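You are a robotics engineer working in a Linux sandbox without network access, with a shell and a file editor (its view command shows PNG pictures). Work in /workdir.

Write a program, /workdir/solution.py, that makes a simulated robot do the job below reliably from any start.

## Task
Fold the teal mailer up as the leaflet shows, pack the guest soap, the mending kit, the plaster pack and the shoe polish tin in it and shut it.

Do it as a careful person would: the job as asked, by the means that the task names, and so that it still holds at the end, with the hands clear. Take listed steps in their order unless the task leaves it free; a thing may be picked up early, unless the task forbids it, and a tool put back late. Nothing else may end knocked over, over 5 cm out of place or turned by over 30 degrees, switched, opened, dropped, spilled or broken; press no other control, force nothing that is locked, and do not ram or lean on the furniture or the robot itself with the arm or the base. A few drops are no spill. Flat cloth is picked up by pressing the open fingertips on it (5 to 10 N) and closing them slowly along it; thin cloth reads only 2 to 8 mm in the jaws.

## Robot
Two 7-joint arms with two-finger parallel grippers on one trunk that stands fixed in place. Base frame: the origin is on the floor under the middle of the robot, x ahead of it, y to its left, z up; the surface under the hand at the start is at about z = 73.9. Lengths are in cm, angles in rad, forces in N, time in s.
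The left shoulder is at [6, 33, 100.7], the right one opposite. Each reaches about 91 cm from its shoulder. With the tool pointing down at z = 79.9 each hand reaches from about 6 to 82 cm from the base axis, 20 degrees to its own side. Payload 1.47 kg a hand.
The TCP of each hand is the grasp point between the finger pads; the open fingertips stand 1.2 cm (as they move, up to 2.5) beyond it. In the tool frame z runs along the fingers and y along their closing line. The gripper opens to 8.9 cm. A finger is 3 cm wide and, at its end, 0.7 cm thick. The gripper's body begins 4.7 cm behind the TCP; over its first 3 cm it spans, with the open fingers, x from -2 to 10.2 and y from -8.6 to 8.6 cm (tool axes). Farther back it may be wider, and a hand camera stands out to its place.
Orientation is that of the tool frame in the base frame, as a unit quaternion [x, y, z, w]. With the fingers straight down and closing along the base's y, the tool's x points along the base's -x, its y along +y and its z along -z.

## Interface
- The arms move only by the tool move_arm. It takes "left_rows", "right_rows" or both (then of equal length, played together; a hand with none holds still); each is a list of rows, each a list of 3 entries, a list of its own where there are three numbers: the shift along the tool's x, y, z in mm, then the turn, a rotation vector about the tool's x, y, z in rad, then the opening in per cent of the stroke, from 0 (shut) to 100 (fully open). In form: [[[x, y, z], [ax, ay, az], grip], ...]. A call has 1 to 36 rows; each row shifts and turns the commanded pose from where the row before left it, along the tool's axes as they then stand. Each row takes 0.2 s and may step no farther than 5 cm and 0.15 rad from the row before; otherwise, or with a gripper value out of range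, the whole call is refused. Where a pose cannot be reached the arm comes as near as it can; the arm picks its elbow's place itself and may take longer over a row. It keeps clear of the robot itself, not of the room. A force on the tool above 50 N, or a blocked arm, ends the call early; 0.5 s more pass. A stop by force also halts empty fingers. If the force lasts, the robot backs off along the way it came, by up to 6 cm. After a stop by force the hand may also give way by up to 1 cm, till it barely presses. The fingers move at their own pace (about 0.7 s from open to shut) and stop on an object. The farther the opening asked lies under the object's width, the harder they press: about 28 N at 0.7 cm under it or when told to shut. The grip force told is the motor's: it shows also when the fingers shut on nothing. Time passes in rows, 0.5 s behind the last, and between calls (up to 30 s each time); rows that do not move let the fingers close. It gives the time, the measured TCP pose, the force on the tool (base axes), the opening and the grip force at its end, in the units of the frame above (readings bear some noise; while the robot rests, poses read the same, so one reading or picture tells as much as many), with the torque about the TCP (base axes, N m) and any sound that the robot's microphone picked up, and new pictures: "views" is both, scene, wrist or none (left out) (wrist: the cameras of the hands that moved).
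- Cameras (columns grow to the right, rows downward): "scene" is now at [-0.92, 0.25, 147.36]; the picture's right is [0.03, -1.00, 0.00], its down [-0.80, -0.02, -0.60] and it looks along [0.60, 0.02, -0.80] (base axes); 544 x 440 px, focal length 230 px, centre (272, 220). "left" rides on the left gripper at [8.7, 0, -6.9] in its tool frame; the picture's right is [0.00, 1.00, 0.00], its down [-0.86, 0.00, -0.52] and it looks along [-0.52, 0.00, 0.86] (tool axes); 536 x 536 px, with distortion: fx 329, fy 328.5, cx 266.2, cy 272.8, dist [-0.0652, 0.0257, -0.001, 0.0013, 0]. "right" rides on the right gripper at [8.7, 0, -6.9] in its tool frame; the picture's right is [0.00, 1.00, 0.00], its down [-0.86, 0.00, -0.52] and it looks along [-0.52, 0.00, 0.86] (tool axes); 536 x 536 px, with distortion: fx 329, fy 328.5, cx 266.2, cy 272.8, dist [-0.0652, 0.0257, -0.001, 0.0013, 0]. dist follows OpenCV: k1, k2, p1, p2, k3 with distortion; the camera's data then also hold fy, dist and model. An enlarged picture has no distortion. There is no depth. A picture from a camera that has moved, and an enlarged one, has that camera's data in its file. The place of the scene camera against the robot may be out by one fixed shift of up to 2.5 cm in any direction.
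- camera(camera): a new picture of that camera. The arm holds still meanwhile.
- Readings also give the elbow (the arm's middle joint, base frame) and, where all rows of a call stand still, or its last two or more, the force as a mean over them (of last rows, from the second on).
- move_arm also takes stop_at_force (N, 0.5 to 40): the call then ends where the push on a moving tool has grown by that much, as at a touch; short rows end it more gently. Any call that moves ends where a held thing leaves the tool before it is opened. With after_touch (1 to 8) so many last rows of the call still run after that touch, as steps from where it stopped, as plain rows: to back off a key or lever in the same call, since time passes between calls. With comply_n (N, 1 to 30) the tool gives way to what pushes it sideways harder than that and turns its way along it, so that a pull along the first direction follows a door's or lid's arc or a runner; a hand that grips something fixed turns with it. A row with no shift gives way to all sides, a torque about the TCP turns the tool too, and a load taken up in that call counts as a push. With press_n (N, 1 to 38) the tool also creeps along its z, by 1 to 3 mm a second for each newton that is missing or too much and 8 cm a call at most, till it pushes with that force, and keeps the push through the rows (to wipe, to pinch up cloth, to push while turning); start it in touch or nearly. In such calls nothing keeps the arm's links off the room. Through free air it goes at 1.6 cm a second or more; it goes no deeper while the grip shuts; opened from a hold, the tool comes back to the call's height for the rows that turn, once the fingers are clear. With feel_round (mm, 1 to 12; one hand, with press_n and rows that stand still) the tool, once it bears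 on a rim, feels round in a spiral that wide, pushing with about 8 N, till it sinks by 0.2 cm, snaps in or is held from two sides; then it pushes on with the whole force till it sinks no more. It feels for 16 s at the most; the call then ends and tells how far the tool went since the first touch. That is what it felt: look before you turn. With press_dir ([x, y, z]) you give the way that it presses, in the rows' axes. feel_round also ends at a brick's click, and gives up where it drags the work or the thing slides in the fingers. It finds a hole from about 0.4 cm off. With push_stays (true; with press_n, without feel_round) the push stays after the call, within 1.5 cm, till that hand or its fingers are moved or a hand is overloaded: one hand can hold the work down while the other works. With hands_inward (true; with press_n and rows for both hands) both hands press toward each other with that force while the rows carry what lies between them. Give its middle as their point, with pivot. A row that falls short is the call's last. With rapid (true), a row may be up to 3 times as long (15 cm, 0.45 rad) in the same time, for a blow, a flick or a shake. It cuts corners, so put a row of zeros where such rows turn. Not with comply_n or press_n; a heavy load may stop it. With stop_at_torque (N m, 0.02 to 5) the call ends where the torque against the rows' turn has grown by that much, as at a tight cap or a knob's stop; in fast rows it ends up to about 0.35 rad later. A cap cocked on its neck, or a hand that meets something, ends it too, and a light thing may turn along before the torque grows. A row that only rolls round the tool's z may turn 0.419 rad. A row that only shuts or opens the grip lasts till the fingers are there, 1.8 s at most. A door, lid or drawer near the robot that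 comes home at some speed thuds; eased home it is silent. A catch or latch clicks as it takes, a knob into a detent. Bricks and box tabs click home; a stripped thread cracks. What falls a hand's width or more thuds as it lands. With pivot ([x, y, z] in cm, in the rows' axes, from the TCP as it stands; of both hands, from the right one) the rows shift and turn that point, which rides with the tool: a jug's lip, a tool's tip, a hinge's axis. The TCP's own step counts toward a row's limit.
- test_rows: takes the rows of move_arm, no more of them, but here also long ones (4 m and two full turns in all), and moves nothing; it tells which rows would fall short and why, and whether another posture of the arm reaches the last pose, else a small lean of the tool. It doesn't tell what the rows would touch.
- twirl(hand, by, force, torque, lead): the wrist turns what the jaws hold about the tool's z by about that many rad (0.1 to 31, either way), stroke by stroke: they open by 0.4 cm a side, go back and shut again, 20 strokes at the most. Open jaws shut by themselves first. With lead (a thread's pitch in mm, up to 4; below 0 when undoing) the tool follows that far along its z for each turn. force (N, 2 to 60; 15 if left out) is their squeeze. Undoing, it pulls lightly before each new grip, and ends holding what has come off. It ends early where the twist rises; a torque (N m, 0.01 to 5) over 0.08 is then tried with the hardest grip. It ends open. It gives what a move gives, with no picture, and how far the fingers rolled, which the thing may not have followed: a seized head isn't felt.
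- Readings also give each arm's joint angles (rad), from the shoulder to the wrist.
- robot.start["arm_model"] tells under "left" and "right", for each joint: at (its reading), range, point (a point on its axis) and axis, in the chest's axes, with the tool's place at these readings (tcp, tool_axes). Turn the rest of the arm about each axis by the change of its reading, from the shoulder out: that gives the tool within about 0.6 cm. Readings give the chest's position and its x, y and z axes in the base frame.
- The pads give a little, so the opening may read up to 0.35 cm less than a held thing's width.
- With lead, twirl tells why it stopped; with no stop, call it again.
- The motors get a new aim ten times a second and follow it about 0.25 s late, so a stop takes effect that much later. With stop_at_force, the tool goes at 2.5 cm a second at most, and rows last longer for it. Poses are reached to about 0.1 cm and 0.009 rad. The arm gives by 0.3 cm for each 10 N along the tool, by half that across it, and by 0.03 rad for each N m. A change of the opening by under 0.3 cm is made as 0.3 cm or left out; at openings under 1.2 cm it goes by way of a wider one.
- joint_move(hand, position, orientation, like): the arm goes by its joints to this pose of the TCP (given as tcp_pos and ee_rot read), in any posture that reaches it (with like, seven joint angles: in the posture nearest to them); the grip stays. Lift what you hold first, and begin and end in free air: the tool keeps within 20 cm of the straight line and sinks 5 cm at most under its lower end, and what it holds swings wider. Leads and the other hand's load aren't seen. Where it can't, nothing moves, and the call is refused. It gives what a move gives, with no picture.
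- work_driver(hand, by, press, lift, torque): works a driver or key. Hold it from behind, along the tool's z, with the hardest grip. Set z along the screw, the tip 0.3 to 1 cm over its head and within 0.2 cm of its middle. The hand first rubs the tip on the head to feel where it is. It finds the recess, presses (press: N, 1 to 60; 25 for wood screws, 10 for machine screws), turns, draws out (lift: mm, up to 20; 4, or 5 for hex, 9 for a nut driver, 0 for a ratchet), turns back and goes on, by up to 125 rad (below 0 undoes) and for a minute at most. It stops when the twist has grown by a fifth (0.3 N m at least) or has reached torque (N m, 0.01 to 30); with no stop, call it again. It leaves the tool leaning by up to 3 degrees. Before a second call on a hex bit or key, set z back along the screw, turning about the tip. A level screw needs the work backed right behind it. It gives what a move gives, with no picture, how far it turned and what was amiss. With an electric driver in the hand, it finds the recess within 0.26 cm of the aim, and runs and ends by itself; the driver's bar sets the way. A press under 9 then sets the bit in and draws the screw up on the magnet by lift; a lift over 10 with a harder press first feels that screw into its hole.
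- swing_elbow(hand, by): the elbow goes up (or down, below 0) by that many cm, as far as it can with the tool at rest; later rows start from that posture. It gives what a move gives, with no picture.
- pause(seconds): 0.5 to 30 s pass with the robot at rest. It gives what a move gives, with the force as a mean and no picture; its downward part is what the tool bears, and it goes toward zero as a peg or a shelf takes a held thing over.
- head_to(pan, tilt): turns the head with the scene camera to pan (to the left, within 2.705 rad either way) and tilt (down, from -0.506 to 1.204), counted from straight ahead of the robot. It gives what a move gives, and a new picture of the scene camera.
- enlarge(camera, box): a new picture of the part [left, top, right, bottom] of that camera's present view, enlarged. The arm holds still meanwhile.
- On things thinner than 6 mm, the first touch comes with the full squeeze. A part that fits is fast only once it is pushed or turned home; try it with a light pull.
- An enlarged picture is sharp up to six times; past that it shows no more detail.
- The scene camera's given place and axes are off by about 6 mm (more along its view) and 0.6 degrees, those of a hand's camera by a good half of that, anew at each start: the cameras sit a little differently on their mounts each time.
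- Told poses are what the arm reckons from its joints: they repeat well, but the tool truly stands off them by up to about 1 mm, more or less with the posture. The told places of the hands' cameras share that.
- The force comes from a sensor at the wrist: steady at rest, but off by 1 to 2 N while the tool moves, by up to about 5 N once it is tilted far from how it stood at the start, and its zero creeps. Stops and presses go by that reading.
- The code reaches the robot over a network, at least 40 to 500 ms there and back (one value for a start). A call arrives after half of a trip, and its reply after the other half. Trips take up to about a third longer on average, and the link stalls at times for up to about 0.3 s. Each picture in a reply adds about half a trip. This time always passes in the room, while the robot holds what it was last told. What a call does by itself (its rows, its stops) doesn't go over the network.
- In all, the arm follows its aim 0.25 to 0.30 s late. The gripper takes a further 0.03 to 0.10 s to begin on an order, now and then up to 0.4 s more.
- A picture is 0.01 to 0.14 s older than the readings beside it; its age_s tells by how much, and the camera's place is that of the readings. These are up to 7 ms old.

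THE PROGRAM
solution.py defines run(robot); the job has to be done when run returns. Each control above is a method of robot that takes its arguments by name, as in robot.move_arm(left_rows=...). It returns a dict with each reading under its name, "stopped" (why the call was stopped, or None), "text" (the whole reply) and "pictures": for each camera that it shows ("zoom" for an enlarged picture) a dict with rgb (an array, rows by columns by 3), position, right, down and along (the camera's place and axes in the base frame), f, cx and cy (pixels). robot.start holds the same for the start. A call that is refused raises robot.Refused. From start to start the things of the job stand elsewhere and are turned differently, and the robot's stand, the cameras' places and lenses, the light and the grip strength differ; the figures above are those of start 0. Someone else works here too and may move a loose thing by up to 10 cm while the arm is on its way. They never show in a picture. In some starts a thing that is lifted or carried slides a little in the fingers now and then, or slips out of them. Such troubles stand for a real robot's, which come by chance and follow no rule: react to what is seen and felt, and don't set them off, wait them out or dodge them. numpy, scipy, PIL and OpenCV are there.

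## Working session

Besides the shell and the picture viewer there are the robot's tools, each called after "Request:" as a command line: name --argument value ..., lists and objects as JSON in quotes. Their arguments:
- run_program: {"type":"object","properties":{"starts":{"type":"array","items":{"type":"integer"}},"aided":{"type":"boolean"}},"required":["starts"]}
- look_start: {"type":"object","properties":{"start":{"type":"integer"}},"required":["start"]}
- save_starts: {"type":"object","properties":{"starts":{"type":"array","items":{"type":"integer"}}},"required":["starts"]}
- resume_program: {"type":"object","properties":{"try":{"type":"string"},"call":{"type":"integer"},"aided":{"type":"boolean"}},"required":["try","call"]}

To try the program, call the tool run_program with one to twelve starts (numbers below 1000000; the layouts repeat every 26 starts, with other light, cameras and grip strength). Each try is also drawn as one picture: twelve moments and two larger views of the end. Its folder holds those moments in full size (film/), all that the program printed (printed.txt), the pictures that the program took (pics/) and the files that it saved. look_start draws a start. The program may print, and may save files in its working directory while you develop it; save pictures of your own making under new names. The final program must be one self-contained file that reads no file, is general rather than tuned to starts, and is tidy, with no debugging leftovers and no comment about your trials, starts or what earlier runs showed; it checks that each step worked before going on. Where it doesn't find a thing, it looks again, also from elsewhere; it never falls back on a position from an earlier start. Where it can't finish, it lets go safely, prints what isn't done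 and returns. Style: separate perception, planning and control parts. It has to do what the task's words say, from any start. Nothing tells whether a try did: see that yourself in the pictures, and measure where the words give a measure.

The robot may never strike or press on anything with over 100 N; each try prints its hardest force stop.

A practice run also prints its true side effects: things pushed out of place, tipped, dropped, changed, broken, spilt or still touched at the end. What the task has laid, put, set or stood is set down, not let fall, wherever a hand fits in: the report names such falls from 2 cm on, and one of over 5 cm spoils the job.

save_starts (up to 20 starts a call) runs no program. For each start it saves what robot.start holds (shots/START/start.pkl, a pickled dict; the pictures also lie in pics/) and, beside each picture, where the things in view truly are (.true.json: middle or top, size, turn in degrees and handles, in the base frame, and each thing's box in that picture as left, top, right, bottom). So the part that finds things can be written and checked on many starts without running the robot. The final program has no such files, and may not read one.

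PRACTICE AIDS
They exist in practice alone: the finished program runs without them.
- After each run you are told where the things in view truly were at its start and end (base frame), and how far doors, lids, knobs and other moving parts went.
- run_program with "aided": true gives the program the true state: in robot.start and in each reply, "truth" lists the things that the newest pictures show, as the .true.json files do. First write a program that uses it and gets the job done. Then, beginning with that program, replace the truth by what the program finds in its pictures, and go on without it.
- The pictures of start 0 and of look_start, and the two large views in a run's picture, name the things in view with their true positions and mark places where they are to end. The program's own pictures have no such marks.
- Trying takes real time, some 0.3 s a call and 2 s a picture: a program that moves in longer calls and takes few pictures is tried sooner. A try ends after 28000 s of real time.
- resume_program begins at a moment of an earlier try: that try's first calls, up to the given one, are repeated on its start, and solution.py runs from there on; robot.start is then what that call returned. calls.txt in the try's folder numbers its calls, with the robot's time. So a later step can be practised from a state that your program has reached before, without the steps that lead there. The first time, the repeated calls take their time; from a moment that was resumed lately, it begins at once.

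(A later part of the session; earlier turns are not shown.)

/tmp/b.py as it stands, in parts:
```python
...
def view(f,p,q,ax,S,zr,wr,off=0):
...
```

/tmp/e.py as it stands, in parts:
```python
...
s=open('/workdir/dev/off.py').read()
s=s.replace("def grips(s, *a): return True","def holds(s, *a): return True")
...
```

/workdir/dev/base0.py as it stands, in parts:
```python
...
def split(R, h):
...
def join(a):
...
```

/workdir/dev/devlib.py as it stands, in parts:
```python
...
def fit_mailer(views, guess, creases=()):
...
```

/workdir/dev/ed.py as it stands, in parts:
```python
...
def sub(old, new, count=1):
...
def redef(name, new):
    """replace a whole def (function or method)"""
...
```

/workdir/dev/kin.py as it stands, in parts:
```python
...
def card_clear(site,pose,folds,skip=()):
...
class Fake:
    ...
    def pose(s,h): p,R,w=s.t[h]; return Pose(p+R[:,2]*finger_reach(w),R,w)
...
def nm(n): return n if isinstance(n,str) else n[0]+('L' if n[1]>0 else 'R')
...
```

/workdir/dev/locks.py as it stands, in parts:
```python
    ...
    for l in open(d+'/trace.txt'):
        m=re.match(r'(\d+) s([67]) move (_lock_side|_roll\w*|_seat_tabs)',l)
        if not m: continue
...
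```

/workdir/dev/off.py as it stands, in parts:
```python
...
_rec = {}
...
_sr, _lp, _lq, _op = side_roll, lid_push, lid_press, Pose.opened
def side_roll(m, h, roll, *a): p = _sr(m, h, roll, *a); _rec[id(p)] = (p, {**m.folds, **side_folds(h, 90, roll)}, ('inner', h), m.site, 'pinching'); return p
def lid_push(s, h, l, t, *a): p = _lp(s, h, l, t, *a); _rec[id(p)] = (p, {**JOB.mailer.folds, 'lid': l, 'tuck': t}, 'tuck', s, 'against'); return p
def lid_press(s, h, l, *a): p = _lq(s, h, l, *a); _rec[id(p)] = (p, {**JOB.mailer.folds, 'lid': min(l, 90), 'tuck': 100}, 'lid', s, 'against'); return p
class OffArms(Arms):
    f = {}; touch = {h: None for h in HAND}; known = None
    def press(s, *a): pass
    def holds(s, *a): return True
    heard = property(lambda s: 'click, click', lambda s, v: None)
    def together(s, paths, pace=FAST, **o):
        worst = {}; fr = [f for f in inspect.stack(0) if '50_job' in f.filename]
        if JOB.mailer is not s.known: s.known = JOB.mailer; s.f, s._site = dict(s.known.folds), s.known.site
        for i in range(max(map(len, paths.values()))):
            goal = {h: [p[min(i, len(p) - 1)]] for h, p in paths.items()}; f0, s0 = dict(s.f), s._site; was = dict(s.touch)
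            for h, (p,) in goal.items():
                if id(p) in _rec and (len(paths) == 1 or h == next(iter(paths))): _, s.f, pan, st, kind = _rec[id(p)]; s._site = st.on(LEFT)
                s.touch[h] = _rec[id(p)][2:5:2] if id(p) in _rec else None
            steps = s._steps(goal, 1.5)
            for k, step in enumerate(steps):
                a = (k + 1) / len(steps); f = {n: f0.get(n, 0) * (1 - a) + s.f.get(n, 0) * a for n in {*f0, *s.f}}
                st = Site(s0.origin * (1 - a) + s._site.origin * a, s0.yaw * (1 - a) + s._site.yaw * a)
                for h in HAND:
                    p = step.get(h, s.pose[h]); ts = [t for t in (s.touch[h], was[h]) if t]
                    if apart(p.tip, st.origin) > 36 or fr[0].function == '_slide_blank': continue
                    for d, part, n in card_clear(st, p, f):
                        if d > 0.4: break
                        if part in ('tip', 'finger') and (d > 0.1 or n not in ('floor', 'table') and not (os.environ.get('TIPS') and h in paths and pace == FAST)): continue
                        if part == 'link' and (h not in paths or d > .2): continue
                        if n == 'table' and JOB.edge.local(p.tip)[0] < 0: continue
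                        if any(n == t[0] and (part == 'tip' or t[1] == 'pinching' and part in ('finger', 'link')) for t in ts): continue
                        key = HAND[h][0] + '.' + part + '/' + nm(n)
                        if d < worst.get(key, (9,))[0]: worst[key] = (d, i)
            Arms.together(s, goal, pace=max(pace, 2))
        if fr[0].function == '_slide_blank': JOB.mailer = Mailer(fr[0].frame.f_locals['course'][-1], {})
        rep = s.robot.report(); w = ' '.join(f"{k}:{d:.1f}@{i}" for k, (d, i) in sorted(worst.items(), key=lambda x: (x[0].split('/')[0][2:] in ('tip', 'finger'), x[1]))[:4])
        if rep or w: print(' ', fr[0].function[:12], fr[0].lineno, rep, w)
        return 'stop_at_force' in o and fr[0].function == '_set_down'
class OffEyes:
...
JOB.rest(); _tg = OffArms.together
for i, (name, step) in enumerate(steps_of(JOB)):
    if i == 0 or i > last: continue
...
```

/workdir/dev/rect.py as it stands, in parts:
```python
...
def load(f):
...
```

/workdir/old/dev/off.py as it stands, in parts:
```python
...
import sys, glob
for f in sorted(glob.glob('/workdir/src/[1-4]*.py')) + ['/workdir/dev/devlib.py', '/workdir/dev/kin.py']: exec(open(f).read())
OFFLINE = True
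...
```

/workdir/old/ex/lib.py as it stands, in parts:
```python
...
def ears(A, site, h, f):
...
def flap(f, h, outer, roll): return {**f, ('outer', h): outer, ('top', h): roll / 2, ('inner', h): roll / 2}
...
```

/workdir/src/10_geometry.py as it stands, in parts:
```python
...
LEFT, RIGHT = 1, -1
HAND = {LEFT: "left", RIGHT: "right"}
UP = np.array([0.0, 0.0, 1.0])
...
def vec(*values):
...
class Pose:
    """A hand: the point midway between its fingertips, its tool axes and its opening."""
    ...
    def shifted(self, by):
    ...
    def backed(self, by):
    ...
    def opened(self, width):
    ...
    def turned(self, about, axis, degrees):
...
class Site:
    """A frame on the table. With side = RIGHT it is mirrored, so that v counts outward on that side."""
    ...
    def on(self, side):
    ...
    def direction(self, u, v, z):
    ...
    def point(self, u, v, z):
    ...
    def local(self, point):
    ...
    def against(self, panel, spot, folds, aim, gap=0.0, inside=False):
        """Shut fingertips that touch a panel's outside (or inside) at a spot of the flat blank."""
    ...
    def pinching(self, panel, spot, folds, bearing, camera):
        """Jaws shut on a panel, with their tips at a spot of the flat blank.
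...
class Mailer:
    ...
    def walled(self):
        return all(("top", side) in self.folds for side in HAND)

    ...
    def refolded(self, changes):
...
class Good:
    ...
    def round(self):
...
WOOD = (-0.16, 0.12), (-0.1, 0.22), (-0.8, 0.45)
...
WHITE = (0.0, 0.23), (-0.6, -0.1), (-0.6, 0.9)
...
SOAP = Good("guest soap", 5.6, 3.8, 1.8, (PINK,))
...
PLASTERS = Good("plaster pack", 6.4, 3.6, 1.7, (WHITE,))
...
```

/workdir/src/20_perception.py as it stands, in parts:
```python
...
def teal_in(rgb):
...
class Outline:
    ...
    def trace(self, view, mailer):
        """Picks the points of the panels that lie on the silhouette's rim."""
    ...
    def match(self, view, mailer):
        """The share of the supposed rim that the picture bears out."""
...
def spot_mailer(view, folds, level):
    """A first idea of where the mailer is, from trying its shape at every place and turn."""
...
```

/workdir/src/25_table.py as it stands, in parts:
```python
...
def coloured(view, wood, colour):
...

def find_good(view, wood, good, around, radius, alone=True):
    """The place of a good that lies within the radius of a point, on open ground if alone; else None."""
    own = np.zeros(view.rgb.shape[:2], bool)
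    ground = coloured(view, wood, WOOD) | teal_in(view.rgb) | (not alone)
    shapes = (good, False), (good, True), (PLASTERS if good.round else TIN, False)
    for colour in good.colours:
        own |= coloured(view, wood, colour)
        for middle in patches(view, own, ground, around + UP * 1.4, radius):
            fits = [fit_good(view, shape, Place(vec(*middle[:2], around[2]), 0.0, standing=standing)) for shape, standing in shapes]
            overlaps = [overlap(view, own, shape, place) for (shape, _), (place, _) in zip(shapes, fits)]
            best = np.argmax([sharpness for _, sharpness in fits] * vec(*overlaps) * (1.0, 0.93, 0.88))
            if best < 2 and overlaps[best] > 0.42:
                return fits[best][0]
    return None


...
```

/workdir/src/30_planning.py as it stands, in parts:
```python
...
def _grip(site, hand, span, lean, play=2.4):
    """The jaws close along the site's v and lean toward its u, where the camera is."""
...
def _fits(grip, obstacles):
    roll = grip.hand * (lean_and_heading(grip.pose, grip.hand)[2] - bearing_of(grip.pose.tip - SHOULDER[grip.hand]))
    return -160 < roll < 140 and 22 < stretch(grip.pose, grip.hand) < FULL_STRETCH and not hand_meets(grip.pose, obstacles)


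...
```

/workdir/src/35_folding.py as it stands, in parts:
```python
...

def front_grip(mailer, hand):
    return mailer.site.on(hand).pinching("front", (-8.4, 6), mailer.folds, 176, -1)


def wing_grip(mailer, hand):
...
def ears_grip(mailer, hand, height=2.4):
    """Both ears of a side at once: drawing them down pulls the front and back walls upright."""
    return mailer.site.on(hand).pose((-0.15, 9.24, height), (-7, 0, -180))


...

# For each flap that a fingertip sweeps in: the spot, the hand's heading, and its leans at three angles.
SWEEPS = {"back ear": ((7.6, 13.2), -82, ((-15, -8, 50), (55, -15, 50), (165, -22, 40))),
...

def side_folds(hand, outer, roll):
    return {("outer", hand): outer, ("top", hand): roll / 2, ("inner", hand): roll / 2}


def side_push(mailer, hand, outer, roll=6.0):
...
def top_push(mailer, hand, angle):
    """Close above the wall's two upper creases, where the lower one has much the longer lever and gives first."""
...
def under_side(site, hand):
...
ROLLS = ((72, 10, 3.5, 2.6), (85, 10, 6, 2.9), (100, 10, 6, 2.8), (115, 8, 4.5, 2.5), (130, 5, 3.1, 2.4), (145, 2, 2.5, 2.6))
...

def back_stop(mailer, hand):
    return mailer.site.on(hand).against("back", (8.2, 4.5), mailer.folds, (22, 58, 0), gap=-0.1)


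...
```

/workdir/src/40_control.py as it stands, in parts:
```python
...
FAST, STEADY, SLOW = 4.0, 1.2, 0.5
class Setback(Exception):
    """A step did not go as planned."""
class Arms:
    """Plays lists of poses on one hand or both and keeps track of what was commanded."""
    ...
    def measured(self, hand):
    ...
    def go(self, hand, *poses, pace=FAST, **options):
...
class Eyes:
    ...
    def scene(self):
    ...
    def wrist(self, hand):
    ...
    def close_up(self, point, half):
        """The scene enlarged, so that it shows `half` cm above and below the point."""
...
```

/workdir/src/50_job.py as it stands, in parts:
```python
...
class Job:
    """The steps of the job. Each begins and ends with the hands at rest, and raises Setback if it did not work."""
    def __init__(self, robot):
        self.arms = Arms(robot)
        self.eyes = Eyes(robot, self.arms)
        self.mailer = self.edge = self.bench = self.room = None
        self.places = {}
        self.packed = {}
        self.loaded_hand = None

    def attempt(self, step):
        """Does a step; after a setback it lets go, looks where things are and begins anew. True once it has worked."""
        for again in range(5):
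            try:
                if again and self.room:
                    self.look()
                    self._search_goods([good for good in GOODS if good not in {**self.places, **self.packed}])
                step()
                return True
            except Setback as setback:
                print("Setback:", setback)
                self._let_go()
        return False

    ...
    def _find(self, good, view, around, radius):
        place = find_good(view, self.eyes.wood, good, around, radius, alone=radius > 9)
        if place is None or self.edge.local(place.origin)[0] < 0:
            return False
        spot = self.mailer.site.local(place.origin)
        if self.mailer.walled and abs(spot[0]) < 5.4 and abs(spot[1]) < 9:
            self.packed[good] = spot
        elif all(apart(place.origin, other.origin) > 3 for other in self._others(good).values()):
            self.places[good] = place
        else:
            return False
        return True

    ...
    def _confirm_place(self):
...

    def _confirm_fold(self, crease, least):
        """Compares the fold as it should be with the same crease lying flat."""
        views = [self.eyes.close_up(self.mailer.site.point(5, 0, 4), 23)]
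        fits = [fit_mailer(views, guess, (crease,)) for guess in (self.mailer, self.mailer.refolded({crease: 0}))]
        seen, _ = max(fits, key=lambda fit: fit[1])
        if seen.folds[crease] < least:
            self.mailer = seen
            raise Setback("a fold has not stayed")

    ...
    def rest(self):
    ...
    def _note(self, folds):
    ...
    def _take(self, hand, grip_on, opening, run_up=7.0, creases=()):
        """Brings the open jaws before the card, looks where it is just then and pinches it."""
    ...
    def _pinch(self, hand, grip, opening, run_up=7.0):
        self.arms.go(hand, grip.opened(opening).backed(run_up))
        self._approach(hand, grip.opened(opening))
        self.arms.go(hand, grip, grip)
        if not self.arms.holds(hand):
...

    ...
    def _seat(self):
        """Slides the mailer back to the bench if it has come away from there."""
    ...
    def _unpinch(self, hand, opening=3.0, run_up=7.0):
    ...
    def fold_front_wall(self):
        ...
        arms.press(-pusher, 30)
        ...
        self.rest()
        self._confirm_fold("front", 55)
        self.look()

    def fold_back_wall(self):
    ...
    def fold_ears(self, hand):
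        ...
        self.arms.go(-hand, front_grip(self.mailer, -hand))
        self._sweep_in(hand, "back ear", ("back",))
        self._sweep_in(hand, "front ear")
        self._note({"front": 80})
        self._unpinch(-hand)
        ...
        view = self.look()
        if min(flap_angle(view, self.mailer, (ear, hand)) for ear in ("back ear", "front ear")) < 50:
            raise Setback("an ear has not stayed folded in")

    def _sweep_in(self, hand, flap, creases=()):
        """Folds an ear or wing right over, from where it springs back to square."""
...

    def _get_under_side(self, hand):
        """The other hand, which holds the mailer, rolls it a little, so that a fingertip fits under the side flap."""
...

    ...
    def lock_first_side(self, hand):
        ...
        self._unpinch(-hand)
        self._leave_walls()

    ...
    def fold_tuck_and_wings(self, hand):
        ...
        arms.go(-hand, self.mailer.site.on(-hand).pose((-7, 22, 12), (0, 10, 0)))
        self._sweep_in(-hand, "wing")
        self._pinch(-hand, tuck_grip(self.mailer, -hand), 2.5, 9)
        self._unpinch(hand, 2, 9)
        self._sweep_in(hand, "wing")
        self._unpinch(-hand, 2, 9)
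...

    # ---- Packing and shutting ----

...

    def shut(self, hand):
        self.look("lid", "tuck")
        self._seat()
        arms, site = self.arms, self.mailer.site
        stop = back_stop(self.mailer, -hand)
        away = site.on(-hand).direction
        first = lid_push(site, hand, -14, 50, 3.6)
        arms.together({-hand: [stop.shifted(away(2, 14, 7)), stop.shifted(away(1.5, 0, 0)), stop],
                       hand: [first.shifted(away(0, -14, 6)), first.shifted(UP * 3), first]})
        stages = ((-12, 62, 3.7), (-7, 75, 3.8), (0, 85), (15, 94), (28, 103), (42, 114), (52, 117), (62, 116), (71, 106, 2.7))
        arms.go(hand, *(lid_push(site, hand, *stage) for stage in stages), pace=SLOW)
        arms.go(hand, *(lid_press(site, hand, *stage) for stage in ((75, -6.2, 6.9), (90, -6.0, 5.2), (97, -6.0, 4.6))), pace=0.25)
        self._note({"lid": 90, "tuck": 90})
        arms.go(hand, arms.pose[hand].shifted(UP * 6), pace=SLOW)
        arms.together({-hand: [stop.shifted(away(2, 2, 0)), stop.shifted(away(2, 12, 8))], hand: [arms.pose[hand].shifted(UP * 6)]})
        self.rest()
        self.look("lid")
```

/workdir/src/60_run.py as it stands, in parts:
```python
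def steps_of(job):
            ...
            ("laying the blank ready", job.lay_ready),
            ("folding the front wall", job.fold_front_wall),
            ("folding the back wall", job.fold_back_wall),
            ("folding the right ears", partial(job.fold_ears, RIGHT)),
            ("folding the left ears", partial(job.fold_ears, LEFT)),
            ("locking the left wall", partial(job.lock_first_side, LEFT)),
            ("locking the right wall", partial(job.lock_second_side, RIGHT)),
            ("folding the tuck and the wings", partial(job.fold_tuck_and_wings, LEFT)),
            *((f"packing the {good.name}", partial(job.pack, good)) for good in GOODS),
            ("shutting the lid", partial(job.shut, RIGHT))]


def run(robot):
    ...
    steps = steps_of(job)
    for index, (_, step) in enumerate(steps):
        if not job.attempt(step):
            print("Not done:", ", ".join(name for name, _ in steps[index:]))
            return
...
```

View /tmp/m.png

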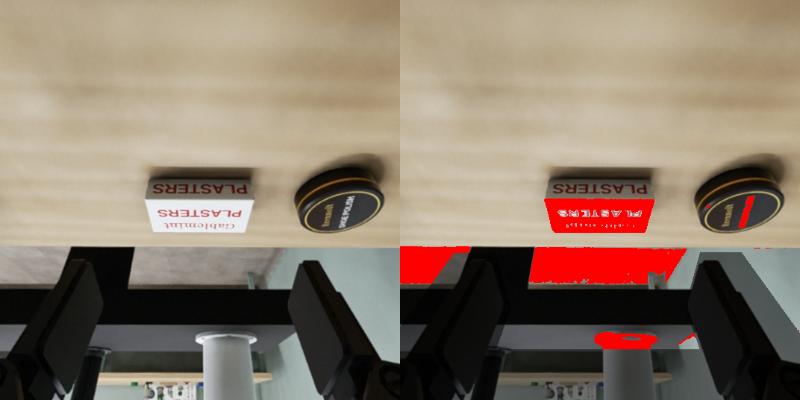

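```bash
cd /workdir && cat > dev/chg.py <<'E'
"""dev/chg.py RUN STEPS KEY.. : where these folds change"""
import sys,glob,re
for d in sorted(glob.glob(f'/workdir/runs/{sys.argv[1]}*')):
  for key in sys.argv[3:]:
    last=None; s=''
    for l in open(d+'/trace.txt'):
        m=re.match(r'(\d+) s('+sys.argv[2]+r') move (\w+)',l); v=re.search(' '+key+r'=(-?\d+)',l)
        if m and v and v[1]!=last: last=v[1]; s+=f" {m[1]}s{m[2]}{m[3][:6]}:{last}"
    if s: print(d[-9:],key,s)
E
python3 dev/chg.py 038 '8|9|1[0-2]' lW rW; dev/t 038_start2 8 | grep sweep | sed -E 's/ [lr](BE|FE|OUT|IN|TOP)=[0-9]+//g'
```

```text
38_start1 lW  214s8_sweep:164 215s8_sweep:83 228s9_set_d:82
38_start1 rW  205s8_sweep:170 206s8_sweep:87 207s8_sweep:86
38_start2 lW  255s8_sweep:168 256s8_sweep:86 270s9_set_d:84
38_start2 rW  246s8_sweep:167 247s8_sweep:86 297s11_set_d:84
244  _sweep_in:578 lw0.29 M[54.0,-0.3,74.4]y-3t0 B=90 LID=-11 TUCK=55 
245  _sweep_in:582 lw0.29 M[54.0,-0.3,74.4]y-3t0 LID=-11 TUCK=55 
246  _sweep_in:583 lw0.29 rF-2,-1,-1w0.00 M[54.6,-0.3,74.4]y-2t0 B=90 LID=-8 TUCK=52 rW=167 
247  _sweep_in:584 lF1,-1,2w0.29 M[54.5,-0.4,74.4]y-3t0 LID=-8 TUCK=52 rW=86 
248  _sweep_in:586 lF0,0,2w0.29 M[54.5,-0.3,74.4]y-3t0 B=90 LID=-9 TUCK=53 rW=86 
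253  _sweep_in:578 rF0,0,2w0.29 M[54.3,-0.2,74.4]y-3t0 B=90 LID=-10 TUCK=54 rW=86 
254  _sweep_in:582 rw0.29 M[54.3,-0.2,74.4]y-3t0 LID=-10 TUCK=54 rW=86 
255  _sweep_in:583 rw0.29 M[54.5,-0.2,74.4]y-3t0 B=90 LID=-9 TUCK=53 lW=168 rW=86 
256  _sweep_in:584 rF0,-1,2w0.29 M[54.5,-0.2,74.4]y-3t0 LID=-9 TUCK=53 lW=86 rW=86 
257  _sweep_in:586 rF0,0,2w0.29 M[54.4,-0.2,74.4]y-3t0 B=90 LID=-9 TUCK=53 lW=86 rW=86 
```

```bash
cd /workdir && grep -E "^(317|318|319|334|335|336) s13 move" runs/038_start2/trace.txt | awk -F'##' '{print $2}' | awk '{print $2}' | cut -d']' -f2; cat > ex/slow.py <<'E'

_go = Arms.go
def _each(self, hand, *poses, **k):
    if _sys._getframe(1).f_code.co_name in EACH:
        for p in poses: r = _go(self, hand, p, **k)
        return r
    return _go(self, hand, *poses, **k)
Arms.go = _each
EACH = ('shut',)
del Job.attempt
E
python3 dev/build.py dev from=038_start2:13 ex=ex/slow.py
```

```text
[65.3,2.12,96.1
[54.61,2.93,86.98
[53.25,3.05,85.22
[62.4,2.79,96.2
[51.12,3.69,86.45
[49.79,3.69,84.19
resume 038_start2 call 315
1828 lines
```

Request:
resume_program --try "038_start2" --call 315 --aided true

```text
start 2: the program ran to its end; ended at 711 s after 9 calls; force stops 0; side effects: none; picture: runs/039_start2/film.png
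truly, at the start (base frame, cm): teal mailer middle [66.5, -2.9, 74.4], turned 99.0 degrees; guest soap middle [72.9, 18.5, 75.1], turned 80.0 degrees; teal mailer inside top [66.1, -3.0, 74.5], turned 99.0 degrees; mending kit middle [72.7, 34.7, 75.1], turned -115.0 degrees; plaster pack middle [64.3, -33.1, 75.1], turned -171.0 degrees; shoe polish tin middle [60.4, -40.6, 75.1], turned -49.0 degrees; teal mailer left lid wing middle [51.6, -16.0, 74.4], turned to 0.0 degrees (shut 90.0, open 0.0); teal mailer tuck flap middle [42.1, -6.7, 74.4], turned to -0.0 degrees (shut 90.0, open 0.0); teal mailer lid middle [49.9, -5.5, 74.4], turned to -0.0 degrees (shut 90.0, open 0.0); teal mailer left back ear middle [60.1, -15.7, 74.4], turned to 0.0 degrees (shut 90.0, open 0.0); teal mailer back wall middle [58.1, -4.2, 74.4], turned to -0.0 degrees (shut 90.0, open 0.0); teal mailer right lid wing middle [48.3, 5.1, 74.4], turned to 0.0 degrees (shut 90.0, open 0.0); teal mailer right back ear middle [56.5, 7.3, 74.4], turned to 0.0 degrees (shut 90.0, open 0.0); teal mailer left outer wall middle [68.4, -15.4, 74.4], turned to -0.0 degrees (shut 90.0, open 0.0); teal mailer left wall top middle [68.9, -18.8, 74.4], turned to 0.0 degrees (shut 90.0, open 0.0); teal mailer right inner wall middle [63.5, 16.2, 74.4], turned to 0.0 degrees (shut 90.0, open 0.0)
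truly, at the end (base frame, cm): teal mailer middle [53.6, -6.9, 74.4], turned -93.0 degrees; teal mailer inside top [54.0, -6.9, 74.5], turned -93.0 degrees; plaster pack middle [56.8, -4.2, 75.4], turned -93.0 degrees; shoe polish tin middle [52.4, -4.8, 75.4], turned -22.0 degrees; teal mailer left front ear middle [50.4, 2.6, 77.7], turned to 88.9 degrees (shut 90.0, open 0.0); teal mailer left inner wall middle [54.4, 8.9, 79.8], turned to 12.2 degrees (shut 90.0, open 0.0); teal mailer left back ear middle [59.1, 2.4, 78.1], turned to 82.3 degrees (shut 90.0, open 0.0); teal mailer front wall middle [47.6, -6.6, 77.3], turned to 78.2 degrees (shut 90.0, open 0.0); teal mailer left outer wall middle [54.2, 5.6, 75.3], turned to 16.7 degrees (shut 90.0, open 0.0); teal mailer left wall top middle [54.4, 8.6, 76.5], turned to 56.8 degrees (shut 90.0, open 0.0); teal mailer back wall middle [60.6, -7.2, 77.0], turned to 57.0 degrees (shut 90.0, open 0.0); teal mailer left lid wing middle [66.7, 3.2, 83.1], turned to -0.9 degrees (shut 90.0, open 0.0); teal mailer lid middle [66.1, -7.5, 83.1], turned to -14.2 degrees (shut 90.0, open 0.0); teal mailer right front ear middle [49.4, -16.0, 77.7], turned to 87.2 degrees (shut 90.0, open 0.0); teal mailer right back ear middle [58.1, -16.7, 78.1], turned to 82.7 degrees (shut 90.0, open 0.0); teal mailer tuck flap middle [71.9, -7.8, 88.5], turned to 1.3 degrees (shut 90.0, open 0.0)
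truly, parts that move: teal mailer left lid wing turns from 90 (shut) to 0 (open) degrees: 0 at the start, -4.5 to 0.1 on the way, -0.9 at the end; teal mailer tuck flap turns from 90 (shut) to 0 (open) degrees: -0 at the start, -0 to 1.5 on the way, 1.3 at the end; teal mailer lid turns from 90 (shut) to 0 (open) degrees: -0 at the start, -26.2 to 0.3 on the way, -14.2 at the end; teal mailer left back ear turns from 90 (shut) to 0 (open) degrees: 0 at the start, -1.1 to 168.4 on the way, 82.3 at the end; teal mailer back wall turns from 90 (shut) to 0 (open) degrees: -0 at the start, -0.3 to 92 on the way, 57 at the end; teal mailer right lid wing turns from 90 (shut) to 0 (open) degrees: 0 at the start, -5.2 to 21.5 on the way, 0.2 at the end; teal mailer right back ear turns from 90 (shut) to 0 (open) degrees: 0 at the start, -1.1 to 163 on the way, 82.7 at the end; teal mailer left outer wall turns from 90 (shut) to 0 (open) degrees: -0 at the start, -0.1 to 90.4 on the way, 16.7 at the end
SETBACK 13 the mailer does not look as it should
```

```bash
cd /workdir
cat > /tmp/e.py <<'E'
exec(open('/workdir/dev/ed.py').read())
sub('-160 < roll < 140','-178 < roll < 140')
sub('''def find_good(view, wood, good, around, radius, alone=True):''','''def past_edge(view, edge):
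    """The pixels that look past the table's front edge."""
    normal = view.axes @ np.cross(edge.direction(0, 1, 0), edge.origin - view.position)
    pixels = np.dstack(np.indices(view.rgb.shape[:2])[::-1])
    return (pixels - view.centre) / view.focal @ normal[:2] + normal[2] > 0


def find_good(view, wood, edge, good, around, radius, alone=True):''')
sub('''    own = np.zeros(view.rgb.shape[:2], bool)
    ground = coloured(view, wood, WOOD) | teal_in(view.rgb) | (not alone)
''','''    own, floor = np.zeros(view.rgb.shape[:2], bool), past_edge(view, edge)
    ground = coloured(view, wood, WOOD) | teal_in(view.rgb) | floor | (not alone)
''')
sub('own |= coloured(view, wood, colour)','own |= coloured(view, wood, colour) & ~floor')
sub('find_good(view, self.eyes.wood, good,','find_good(view, self.eyes.wood, self.edge, good,')
sub('if place is None or self.edge.local(place.origin)[0] < 0:','if place is None:')
sub('''all(("top", side) in self.folds for side in HAND)''','''all(self.folds.get(("outer", side), 0) > 80 for side in HAND)''')
# ears and wings
s=open('/workdir/src/35_folding.py').read(); a=s.index('# For each flap that'); b=s.index('def side_folds')
open('/workdir/src/35_folding.py','w').write(s[:a]+'''# For each ear: the spot that the fingertips push, and how the hand leans at three angles of the fold.
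EARS = {"back ear": ((7.6, 13.2), ((-15, -8, 50), (55, -15, 50), (165, -22, 40))),
        "front ear": ((-8.0, 13.2), ((-25, -8, 42), (90, 0, 42), (165, 12, 36)))}


def ear_push(mailer, hand, ear, angle, gap=0.0):
    (u, v), leans = EARS[ear]
    angles, lean_u, lean_v = np.transpose(leans)
    folds = {**mailer.folds, (ear, hand): angle}
    if ear == "back ear":
        folds["back"] += np.interp(angle, (0, 40, 90, 165), (0, 12, 10, 8))
    aim = np.interp(angle, angles, lean_u), np.interp(angle, angles, lean_v), -82
    poses = [mailer.site.on(hand).against((ear, hand), (u + np.sign(u) * rise, v), folds, aim, gap)
             for rise in np.linspace(0, 2.2, 12)]
    return next((pose for pose in poses if pose.lowest > mailer.site.origin[2] + 0.5), poses[-1])


def wing_squeeze(mailer, hand):
    return mailer.site.on(hand).pinching("lid", (17.2, 4.5), mailer.folds, 80, -1)


def wing_push(mailer, hand, angle, gap=0.0):
    """One finger folds the wing in while the other comes round behind the lid."""
    frames, squeeze = mailer.refolded({("wing", hand): angle}).frames(), wing_squeeze(mailer, hand)
    (rot, shift), inward = frames["wing", hand], frames["lid"][0][:, 2]
    pad = rot @ vec(17.2, 12.3 * hand, -gap) + shift - inward * np.interp(angle, (0, 37, 80, 100), (1.3, 0.65, 0.65, 0))
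    width = 5.0 if angle < 95 else (pad - squeeze.tip) @ inward + 1.1
    return Pose(pad - inward * width / 2, squeeze.rot, width)


'''+s[b:])
sub('''def back_stop(''','''def side_lift(mailer, hand, outer):
    """The jaws astride a side wall that is half rolled and has sprung outward."""
    site = mailer.site.on(hand)
    return side_roll(mailer, hand, *ROLLS[2]).turned(site.point(0, 9.58, 0), site.direction(hand, 0, 0), outer - 90)


def back_stop(''')
redef('_sweep_in','''
    def _fold_ear(self, hand, ear):
        """Folds an ear right over, from where it springs back to square."""
        arms, away = self.arms, self.mailer.site.on(hand).direction
        arms.go(hand, ear_push(self.mailer, hand, ear, -10, 1.3).shifted(away(0, 9, 8)))
        if ear == "back ear":
            self.look("back", hand=hand)
        push = partial(ear_push, self.mailer, hand, ear)
        arms.go(hand, push(-10, 1.3).shifted(away(0, 4, 1)), push(-10, 1.3))
        arms.go(hand, *map(push, (*range(-10, 171, 15), 177)), pace=STEADY)
        arms.go(hand, *map(push, (150, 120, 90, 70)), pace=2)
        self._note({(ear, hand): 88})
        arms.go(hand, arms.pose[hand].shifted(away(0, 6, 4)))
''')
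sub('''        self._sweep_in(hand, "back ear", ("back",))
        self._sweep_in(hand, "front ear")
''','''        for ear in EARS:
            self._fold_ear(hand, ear)
''')
sub('for ear in ("back ear", "front ear"))','for ear in EARS)')
sub('self._sweep_in(-hand, "wing")','self._fold_wing(-hand)')
sub('self._sweep_in(hand, "wing")','self._fold_wing(hand)')
sub('''    # ---- Packing and shutting''','''    def _fold_wing(self, hand):
        """Folds a wing in and squeezes it flat on the lid, so that it springs back no further than square."""
        arms, away, push = self.arms, self.mailer.site.on(hand).direction, partial(wing_push, self.mailer, hand)
        arms.go(hand, *(push(0, 1.5).shifted(away(0, v, z)) for v, z in ((10, 6), (4, 0), (0, 0))))
        arms.go(hand, *map(push, range(0, 166, 15)), *[wing_squeeze(self.mailer, hand)] * 3, pace=SLOW)
        if arms.measured(hand).width < 0.5:
            raise Setback("a wing has not folded in")
        self._note({("wing", hand): 88})
        arms.go(hand, *map(push, (150, 120, 90, 70)), pace=STEADY)
        arms.go(hand, arms.pose[hand].shifted(away(0, 6, 4)))

    # ---- Packing and shutting''')
# looking
redef('look','''
    def look(self, *creases, hand=None, states=({},)):
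        """Measures where the mailer is and how far these creases are folded, also from a hand if one is named.

        Of several states that its folds may be in, the one that fits best is taken. Gives the head's view.
        """
        def best_fit(mailer):
            fits = [fit_mailer(views, mailer.refolded(state), (*creases, *state)) for state in states]
            return max(fits, key=lambda fit: fit[1])

        views = [self.eyes.close_up(self.mailer.site.point(5, 0, 4), 23)] + ([self.eyes.wrist(hand)] if hand else [])
        seen, match = best_fit(self.mailer)
        if match < 0.75:
            spotted = spot_mailer(self.eyes.scene(), self.mailer.folds, self.edge.origin[2])
            views[0] = self.eyes.close_up(spotted.site.point(5, 0, 4), 23)
            seen, match = max((seen, match + 0.05), best_fit(spotted), key=lambda fit: fit[1])
        if match < 0.55:
            raise Setback("the mailer does not look as it should")
        self.mailer = seen
        return views[0]
''')
redef('_confirm_fold','')
sub('''        self._confirm_fold("front", 55)
        self.look()
''','''        self.look(states=FRONT_STATES)
        if self.mailer.folds["front"] < 60:
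            raise Setback("the front wall has not stayed up")
        self._note({"front": 80})
        self.look()
''')
sub('''def front_grip(''','''# The states in which the folds may be found when a step has been cut short.
FRONT_STATES = [{"front": angle} for angle in (80, 40, 0)]
BACK_STATES = [{"back": back, "lid": lid} for back, lid in ((60, -13), (30, 0), (0, 0))]
LID_STATES = [{"lid": lid, "tuck": tuck} for lid, tuck in ((-12, 55), (-12, 0), (15, 65), (50, 60), (90, 90))]


def side_states(hand):
    return [side_folds(hand, outer, roll) for outer, roll in ((0, 0), (50, 10), (50, 65), (50, 115), (90, 180))]


def front_grip(''')
sub('''    def attempt(self, step):
        """Does a step; after a setback it lets go, looks where things are and begins anew. True once it has worked."""''','''    def attempt(self, step, states=({},)):
        """Does a step; after a setback it lets go, looks how things stand and begins anew. True once it has worked."""''')
sub('''                    self.look()
                    self._search_goods''','''                    self.look(states=states)
                    self._search_goods''')
s=open('/workdir/src/60_run.py').read()
s=s.replace('job.fold_front_wall)','job.fold_front_wall, FRONT_STATES)').replace('job.fold_back_wall)','job.fold_back_wall, BACK_STATES)')
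s=s.replace('first_side, LEFT))','first_side, LEFT), side_states(LEFT))').replace('second_side, RIGHT))','second_side, RIGHT), side_states(RIGHT))')
s=s.replace('wings, LEFT))','wings, LEFT), LID_STATES)').replace('shut, RIGHT))','shut, RIGHT), LID_STATES)')
s=s.replace('(_, step) in','(_, *step) in').replace('attempt(step)','attempt(*step)').replace('name, _ in','name, *_ in')
open('/workdir/src/60_run.py','w').write(s)
# locks
redef('_get_under_side','''
    def _raise_side(self, hand):
        """The other hand, which holds the mailer, rolls it a little, so that a fingertip fits under the side flap."""
        arms, mailer, site = self.arms, self.mailer, self.mailer.site.on(hand)
        hold, under = arms.pose[-hand], under_side(site, hand)
        arms.together({hand: [under.shifted(site.direction(0, 4, 6)), under.shifted(site.direction(0, 3, 0))],
                       -hand: [hold.turned(site.point(0, -9.6, 0), site.direction(hand, 0, 0), 7)]})
        arms.go(hand, under, side_push(mailer, hand, 12, 0), pace=STEADY)
        arms.together({hand: [side_push(mailer, hand, 25)], -hand: [hold]}, pace=SLOW)
        arms.go(hand, *(side_push(mailer, hand, angle) for angle in range(30, 91, 10)), pace=STEADY)
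        arms.go(hand, *(top_push(mailer, hand, angle) for angle in (0, 20, 40, 55)),
                *(side_roll(mailer, hand, *roll) for roll in ROLLS[:2]), pace=SLOW)
''')
redef('_lock_side','''
    def _roll_side(self, hand):
        """Raises the side wall and rolls its inner half over the ears."""
        arms, mailer, over = self.arms, self.mailer, partial(over_side_wall, self.mailer.site, hand)
        outer, top, inner = (mailer.folds.get(crease, 0) for crease in side_folds(hand, 0, 0))
        if top + inner < 50:
            self._raise_side(hand)
        else:
            arms.go(hand, side_lift(mailer, hand, outer).backed(6))
            self._approach(hand, *(side_lift(mailer, hand, angle) for angle in np.linspace(outer, 90, 6)))
        arms.go(hand, *(side_roll(mailer, hand, *roll) for roll in ROLLS[2:]), pace=SLOW)
        arms.go(hand, over(8.55, 3.2, 2.4), over(8.3, 1.4, 2.9), pace=0.4)

    def _click_home(self, hand):
        """Squeezes the rolled wall, draws it outward as the jaws ease, so that its tabs find their slots, and presses it."""
        arms, over = self.arms, partial(over_side_wall, self.mailer.site, hand)
        for depth in (5.3, 5.1, 4.9):
            arms.go(hand, over(8.75, 1.5, 2.0), over(9.25, 1.8, 1.0), *[over(9.27, 1.8)] * 3, pace=0.12)
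            if not arms.holds(hand):
                raise Setback("the side wall has not rolled over")
            arms.go(hand, over(9.5, 1.6), *[over(9.8, 1.3, 1.3)] * 3, pace=0.12)
            arms.go(hand, *[over(9.5, 1.3, 2.2)] * 2, over(9.5, 8, 2.2), over(9.4, 8), over(9.4, 7.2))
            arms.go(hand, over(9.4, depth), pace=0.3)
            arms.go(hand, over(9.4, 9), pace=STEADY)
            if "click" in arms.heard:
                arms.heard = ""
                self.locked.add(hand)
                return self._note({"front": 90, "back": 90, **side_folds(hand, 90, 180)})
            self._approach(hand, over(8.9, 9, 2.8), over(8.9, 1.5, 2.8))
        raise Setback("the side wall did not click home")
''')
redef('lock_first_side','''
    def lock_side(self, hand):
        """The other hand holds its own side meanwhile: the locked wall, or else the two ears, drawn down."""
        if hand in self.locked:
            return
        self._seat()
        if self.locked:
            self._take(-hand, side_grip, 3, 9)
        else:
            self._hold_walls_up(hand)
        self._roll_side(hand)
        if not self.locked:
            self.arms.go(-hand, ears_grip(self.mailer, -hand, 0.7), pace=0.25)
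        self._click_home(hand)
        self._unpinch(-hand)
        self.arms.together({side: [self.mailer.site.on(side).pose((-5, 20, 17), (-4, 0, -165))] for side in HAND})
        self.rest()
        self.look("lid")

    def _hold_walls_up(self, hand):
        """This hand lifts the back wall by a wing till the other can take both ears."""
        arms = self.arms
        arms.go(hand, self.mailer.site.on(hand).pose((8, 26, 16), (0, 50, 0), 5))
        self._take(hand, wing_grip, 5, 6, ("back",))
        sagging = self.mailer.folds
        arms.go(hand, *(wing_grip(self.mailer.refolded({"back": back}), hand) for back in (70, 85)), pace=STEADY)
        self._note({"front": 79, "back": 80, "lid": -7})
        self._take(-hand, ears_grip, 4, 9)
        self._note(sagging)
        self._unpinch(hand, 4)
        arms.go(hand, *(self.mailer.site.on(hand).pose((1, 27, 16), (0, 35, heading)) for heading in (-60, -145)))
        arms.go(-hand, ears_grip(self.mailer, -hand, 0.9), pace=0.25)
''')
redef('lock_second_side',''); redef('_leave_walls','')
sub('job.lock_first_side','job.lock_side'); sub('job.lock_second_side','job.lock_side')
sub('''        self.packed = {}\n''','''        self.packed = {}\n        self.locked = set()\n''')
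sub('''pose((-0.15, 9.24, height), (-7, 0, -180))''','''pose((0.1, 9.24, height), (-7, 0, -180))''')
redef('shut','''
    def shut(self, hand):
        self.look(states=LID_STATES)
        if self.mailer.folds["lid"] < 75:
            if self.mailer.folds["lid"] > 2:
                self.fold_tuck_and_wings(-hand)
            self._seat()
            self._swing_lid(hand)
        self._press_lid(hand)
        self.rest()
        self.look(states=LID_STATES)
        if self.mailer.folds["lid"] < 75:
            raise Setback("the lid has not stayed shut")

    def _swing_lid(self, hand):
        """The open jaws bend the tuck in and take the lid down, while the other hand backs the mailer."""
        arms, site = self.arms, self.mailer.site
        stop, first, away = back_stop(self.mailer, -hand), lid_push(site, hand, -14, 50, 3.6), site.on(-hand).direction
        arms.together({-hand: [stop.shifted(away(2, 14, 7)), stop.shifted(away(1.5, 0, 0))],
                       hand: [first.shifted(away(0, -14, 6)), first.shifted(UP * 3)]})
        self._confirm_place()
        arms.together({-hand: [stop], hand: [first]}, pace=STEADY)
        self._approach(hand, *(lid_push(site, hand, *stage) for stage in LID_SWING), newtons=20)
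        self._approach(hand, *(lid_press(site, hand, *stage) for stage in LID_LANDING), newtons=20, pace=0.25)
        self._note({"lid": 90, "tuck": 90})
        arms.go(hand, arms.pose[hand].shifted(UP * 6), pace=SLOW)
        arms.together({-hand: [stop.shifted(away(2, 2, 0)), stop.shifted(away(2, 12, 8))],
                       hand: [arms.pose[hand].shifted(away(0, -16, 6))]})
        self.look()

    def _press_lid(self, hand):
        """Presses the lid home at its front and feels that it is level with the walls."""
        above = self.mailer.site.on(hand).pose((-3.8, 0, 10), (0, 0, 90))
        self.arms.go(hand, above.shifted(UP * 4), above)
        self.arms.go(hand, above.shifted(-UP * 4.3), pace=0.2, stop_at_force=6)
        height = self.mailer.site.local(self.arms.measured(hand).tip)[2]
        self.arms.go(hand, above.shifted(UP * 4), pace=STEADY)
        if height > 6.9:
            raise Setback("something holds the lid up")
''')
redef('_approach','''
    def _approach(self, hand, *poses, newtons=14, pace=SLOW):
        if self.arms.go(hand, *poses, pace=pace, stop_at_force=newtons):
            raise Setback("something is in the hand's way")
''')
sub('''def lid_push(''','''LID_SWING = ((-12, 62, 3.7), (-7, 75, 3.8), (0, 85), (15, 94), (28, 103), (42, 114), (52, 117), (62, 116), (71, 106, 2.7))
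LID_LANDING = ((75, -6.2, 6.9), (90, -6.0, 5.2), (97, -6.0, 4.6))


def lid_push(''')
s=open('/workdir/dev/devlib.py').read()
s=s.replace("(name, step) in enumerate","(name, step, *sts) in enumerate").replace("job.attempt(step)","job.attempt(step, *sts)")
s=s.replace("    if SPY:\n        t0","    if SPY and (match > 0.8 or not creases):\n        t0")
open('/workdir/dev/devlib.py','w').write(s)
s=open('/workdir/dev/off.py').read()
s=s.replace("(name, step) in enumerate","(name, step, *_) in enumerate")
s=s.replace("class OffArms","_wp = wing_push\ndef wing_push(m, h, a, *g): p = _wp(m, h, a, *g); _rec[id(p)] = (p, {**m.folds, ('wing', h): a}, ('wing', h), m.site, 'against'); return p\nclass OffArms")
s=s.replace("    def together(s","    def measured(s, h):\n        p = super().measured(h); return _op(p, .8) if inspect.stack(0)[1].function == '_fold_wing' else p\n    def together(s")
s=s.replace("fr[0].function == '_set_down'","fr[0].function in ('_set_down', '_press_lid')")
open('/workdir/dev/off.py','w').write(s)
E
python3 /tmp/e.py && sed -i 's/_seat_tabs/_click_home|_raise_side/' dev/locks.py && START=5 python3 dev/off.py 35 0 6 13 2>&1 | cut -c1-170; grep -n "def card_clear" -A22 dev/kin.py | cut -c1-200; grep -n "^PARTS\|def parts\|def hand_pts" -A12 dev/kin.py | cut -c1-220 | head -24
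```

```text
bench [49.  0. 74.] 0.0
6 locking the left wall 6s
  _hold_walls_ 478 l[ J7:0.01] 
  _hold_walls_ 479  r.link/front earR:-0.1@0
  _raise_side 411 l[ J7:0.01 JUMP0.5] r.link/front earR:-0.1@0
  _raise_side 413  l.tip/table:0.0@1
  _roll_side 429  l.link/outerL:0.2@1 l.link/topL:0.2@1
  lock_side 460  r.link/front earR:-0.1@0
  _click_home 435  l.link/innerL:-0.1@1 l.link/topL:-0.1@2 l.link/front earL:-0.0@2 l.link/outerL:-0.0@2
  _click_home 438  l.link/innerL:-0.1@1 l.link/front earL:-0.1@0 l.link/topL:-0.1@1 l.link/outerL:-0.0@0
  _click_home 439  l.link/innerL:-0.1@0
7 locking the right wall 93s
  _raise_side 413  r.tip/table:0.0@1
  _roll_side 429  r.link/outerR:0.2@1 r.link/topR:0.2@1
  _click_home 435  r.link/innerR:-0.1@1 r.link/topR:-0.1@2 r.link/outerR:-0.0@2 r.link/front earR:-0.0@2
  _click_home 438  r.link/innerR:-0.1@1 r.link/front earR:-0.1@0 r.link/topR:-0.1@1 r.link/outerR:-0.0@0
  _click_home 439  r.link/innerR:-0.1@0
8 folding the tuck and the wings 160s
  _fold_wing 507  r.link/wingR:0.0@12 r.body/wingR:0.2@12
  _fold_wing 507  l.link/wingL:0.0@12 l.body/wingL:0.2@12
9 packing the guest soap 284s
Traceback (most recent call last):
  File "/workdir/dev/off.py", line 78, in <module>
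    OffArms.together = _tg; print(i, name, f'{JOB.arms.robot.time:.0f}s'); step()
                                                                           ~~~~^^
  File "/workdir/src/50_job.py", line 523, in pack
    grip, _ = self._pick(good, choose)
              ~~~~~~~~~~^^^^^^^^^^^^^^
  File "/workdir/src/50_job.py", line 306, in _pick
    grip = self._reach_for(good, choose)
  File "/workdir/src/50_job.py", line 297, in _reach_for
    self._find(good, self.eyes.wrist(hand), self.places.pop(good).origin, 14)
    ~~~~~~~~~~^^^^^^^^^^^^^^^^^^^^^^^^^^^^^^^^^^^^^^^^^^^^^^^^^^^^^^^^^^^^^^^
  File "/workdir/src/50_job.py", line 115, in _find
    place = find_good(view, self.eyes.wood, self.edge, good, around, radius, alone=radius > 9)
  File "/workdir/dev/off.py", line 60, in find_good
    def find_good(view, wood, good, *a, **k): return LASTP[good]
                                                     ~~~~~^^^^^^
  File "<string>", line 24, in __hash__
TypeError: unhashable type: 'numpy.ndarray'
64:def card_clear(site,pose,folds,skip=()):
65-    out=[]; fr=panel_frames(folds); s=site.on(LEFT)
66-    for part,P in world_parts(pose).items():
67-        L=s.local(P); out.append((P[:,2].min()-74,part,'table'))
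68-        for n,(R,t) in fr.items():
69-            if part=='tip' and n in skip: continue
70-            Q=(L-t)@R; near=np.abs(Q[:,2]-.15)<3
71-            if not near.any(): continue
72-            Q=Q[near]; out.append((np.hypot(poly_dist(Q[:,:2],PANELS[n].outline),Q[:,2]-.15).min()-.15,part,n))
73-    return sorted(out,key=lambda x:x[0])
74-def arm_pts(P): return np.vstack([tube(P[3],P[4],4.5,2),tube(P[4],P[6]+unit(P[4]-P[6])*5,4.5,2)])
75-def hands_clear(a,b,Pa=None,Pb=None):
76-    A=world_parts(a);B=world_parts(b)
77-    if Pa is not None: A['arm']=arm_pts(Pa); B['arm']=arm_pts(Pb)
78-    nb=np.concatenate([[k]*len(v) for k,v in B.items()]); tr=cKDTree(np.vstack(list(B.values()))); best=(99,'','')
79-    for k,v in A.items():
80-        d,i=tr.query(v,distance_upper_bound=12); j=d.argmin()
81-        if d[j]<best[0]: best=(d[j],k,str(nb[i[j]]))
82-    return best
83-class Fake:
84-    """stands in for the robot: integrates rows, runs IK"""
85-    def __init__(s):
86-        s.start=dict(START0); s.q={h:np.array(START0['arm_model'][HAND[h]]['at']) for h in HAND}
```

```bash
cd /workdir && sed -i 's/def find_good(view, wood, good, /def find_good(view, wood, edge, good, /' dev/off.py && cat > dev/joints.py <<'E'
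import sys,glob,re,pickle,numpy as np
M=pickle.load(open('/workdir/shots/0/start.pkl','rb'))['arm_model']; R=np.array(M['left']['range']); 
if len(sys.argv)>2: print(R.round(2).tolist())
for d in sorted(glob.glob(f'/workdir/runs/{sys.argv[1]}*')):
    w={}
    for l in open(d+'/trace.txt'):
        p=l.split(' ## ')
        if len(p)<3 or ' move ' not in p[0] or ' s0 ' in p[0] and int(l.split()[0])<3: continue
        for h,q in zip('lr',p[1].split()):
            q=np.array(eval(q.split(']')[0]+']')); m=np.minimum(q-R[:,0],R[:,1]-q); j=m.argmin(); a=l.split()
            if m[j]<0.3: k=f"{a[1]}{h}J{j+1}"; w[k]=min(w.get(k,(9,)),(round(float(m[j]),2),a[3]))
    print(d[-9:],' '.join(f"{k}:{v[0]}@{v[1]}" for k,v in w.items()))
E
python3 dev/joints.py 038 r
cat > /tmp/a.py <<'E'
exec(open('/workdir/dev/tp.py').read())
for f in sorted(glob.glob('/workdir/src/[4-6]*.py')) + ['/workdir/dev/kin.py']: exec(compile(open(f).read(), f, 'exec'))
site=Site(vec(50,0,74),0); F={'front':90,'back':90,'lid':-9,'tuck':55,('wing',1):88,('wing',-1):88,**side_folds(1,90,180),**side_folds(-1,90,180)}
for g in (SOAP,PLASTERS):
  for u,lean,tip,vo,play in ((2.8,20,11,7.1,.7),(2.8,26,11,7.1,.7),(2.8,30,11,7.1,.7),(2.8,20,16,7.1,.7),(2.8,20,20,7.1,.7),(2.8,20,16,6.9,.6),(2.8,26,16,6.9,.6)):
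    lv=_grip(Site(site.point(u,vo-g.length/2,.3),180),1,g.length,lean).pose.turned(site.point(0,vo-g.length,.3),site.direction(1,0,0),tip).opened(g.length+play)
    w={}
    for b in (0,1,2,4,6,8):
        for d,p,n in card_clear(site,lv.backed(b),F):
            if d<0.9 and n not in('floor','table') and 'ear' not in str(n) and 'outer' not in str(n): w[p+'/'+nm(n)]=min(w.get(p+'/'+nm(n),9),round(d,1))
    print(g.length,u,lean,tip,vo,play,' '.join(f'{k}:{v}' for k,v in w.items()))
E
python3 /tmp/a.py
```

```text
[[-3.05, 3.05], [-2.02, 2.06], [-3.05, 3.05], [-0.05, 3.16], [-3.05, 3.05], [-1.66, 3.11], [-3.05, 3.05]]
38_start1 s3rJ2:0.26@fold_back_wall:1549 s6lJ2:0.26@_approach:1399 s7rJ7:0.25@_leave_walls:1644 s8lJ2:0.16@fold_tuck_and_wings:1656
38_start2 s3rJ2:0.26@fold_back_wall:1549 s6rJ7:0.05@_approach:1399 s8lJ2:0.26@fold_tuck_and_wings:1656 s13rJ7:0.15@_release:1507
38_start5 s3rJ2:0.26@fold_back_wall:1549 s6lJ2:0.26@_approach:1399
38_start9 s2lJ7:0.05@fold_front_wall:1518 s2lJ3:0.25@fold_front_wall:1525 s2lJ6:0.16@rest:1369 s3rJ2:0.26@fold_back_wall:1549
5.6 2.8 20 11 7.1 0.7 link/wingL:-0.1 tip/innerL:0.4 link/topL:0.5 link/innerL:0.5 finger/innerL:0.5 body/wingL:0.7 tip/back:0.7 conn/tuck:0.3
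5.6 2.8 26 11 7.1 0.7 link/topL:0.4 link/innerL:0.4 tip/innerL:0.4 link/wingL:0.4 finger/innerL:0.5 tip/back:0.7 body/wingL:0.7
5.6 2.8 30 11 7.1 0.7 link/topL:0.2 link/innerL:0.2 tip/innerL:0.4 finger/innerL:0.5 tip/back:0.7 link/wingL:0.8 body/wingL:0.8
5.6 2.8 20 16 7.1 0.7 link/wingL:-0.1 tip/innerL:0.7 tip/back:0.7 finger/innerL:0.8 conn/tuck:0.3
5.6 2.8 20 20 7.1 0.7 link/wingL:0.0 tip/back:0.7 conn/tuck:0.3
5.6 2.8 20 16 6.9 0.6 link/wingL:-0.1 tip/back:0.7 conn/tuck:0.3
5.6 2.8 26 16 6.9 0.6 link/wingL:0.4 tip/back:0.7
6.4 2.8 20 11 7.1 0.7 link/wingL:-0.1 tip/innerL:0.4 finger/innerL:0.5 link/topL:0.6 link/innerL:0.6 tip/back:0.7 conn/tuck:0.3
6.4 2.8 26 11 7.1 0.7 link/wingL:0.4 tip/innerL:0.4 link/topL:0.5 link/innerL:0.5 finger/innerL:0.5 tip/back:0.7
6.4 2.8 30 11 7.1 0.7 link/topL:0.4 link/innerL:0.4 tip/innerL:0.5 finger/innerL:0.5 link/wingL:0.7 tip/back:0.7
6.4 2.8 20 16 7.1 0.7 link/wingL:-0.1 tip/innerL:0.7 tip/back:0.7 finger/innerL:0.9 conn/tuck:0.3
6.4 2.8 20 20 7.1 0.7 link/wingL:0.3 tip/back:0.7 conn/tuck:0.3
6.4 2.8 20 16 6.9 0.6 link/wingL:-0.1 tip/back:0.7 conn/tuck:0.3
6.4 2.8 26 16 6.9 0.6 link/wingL:0.4 tip/back:0.7
```

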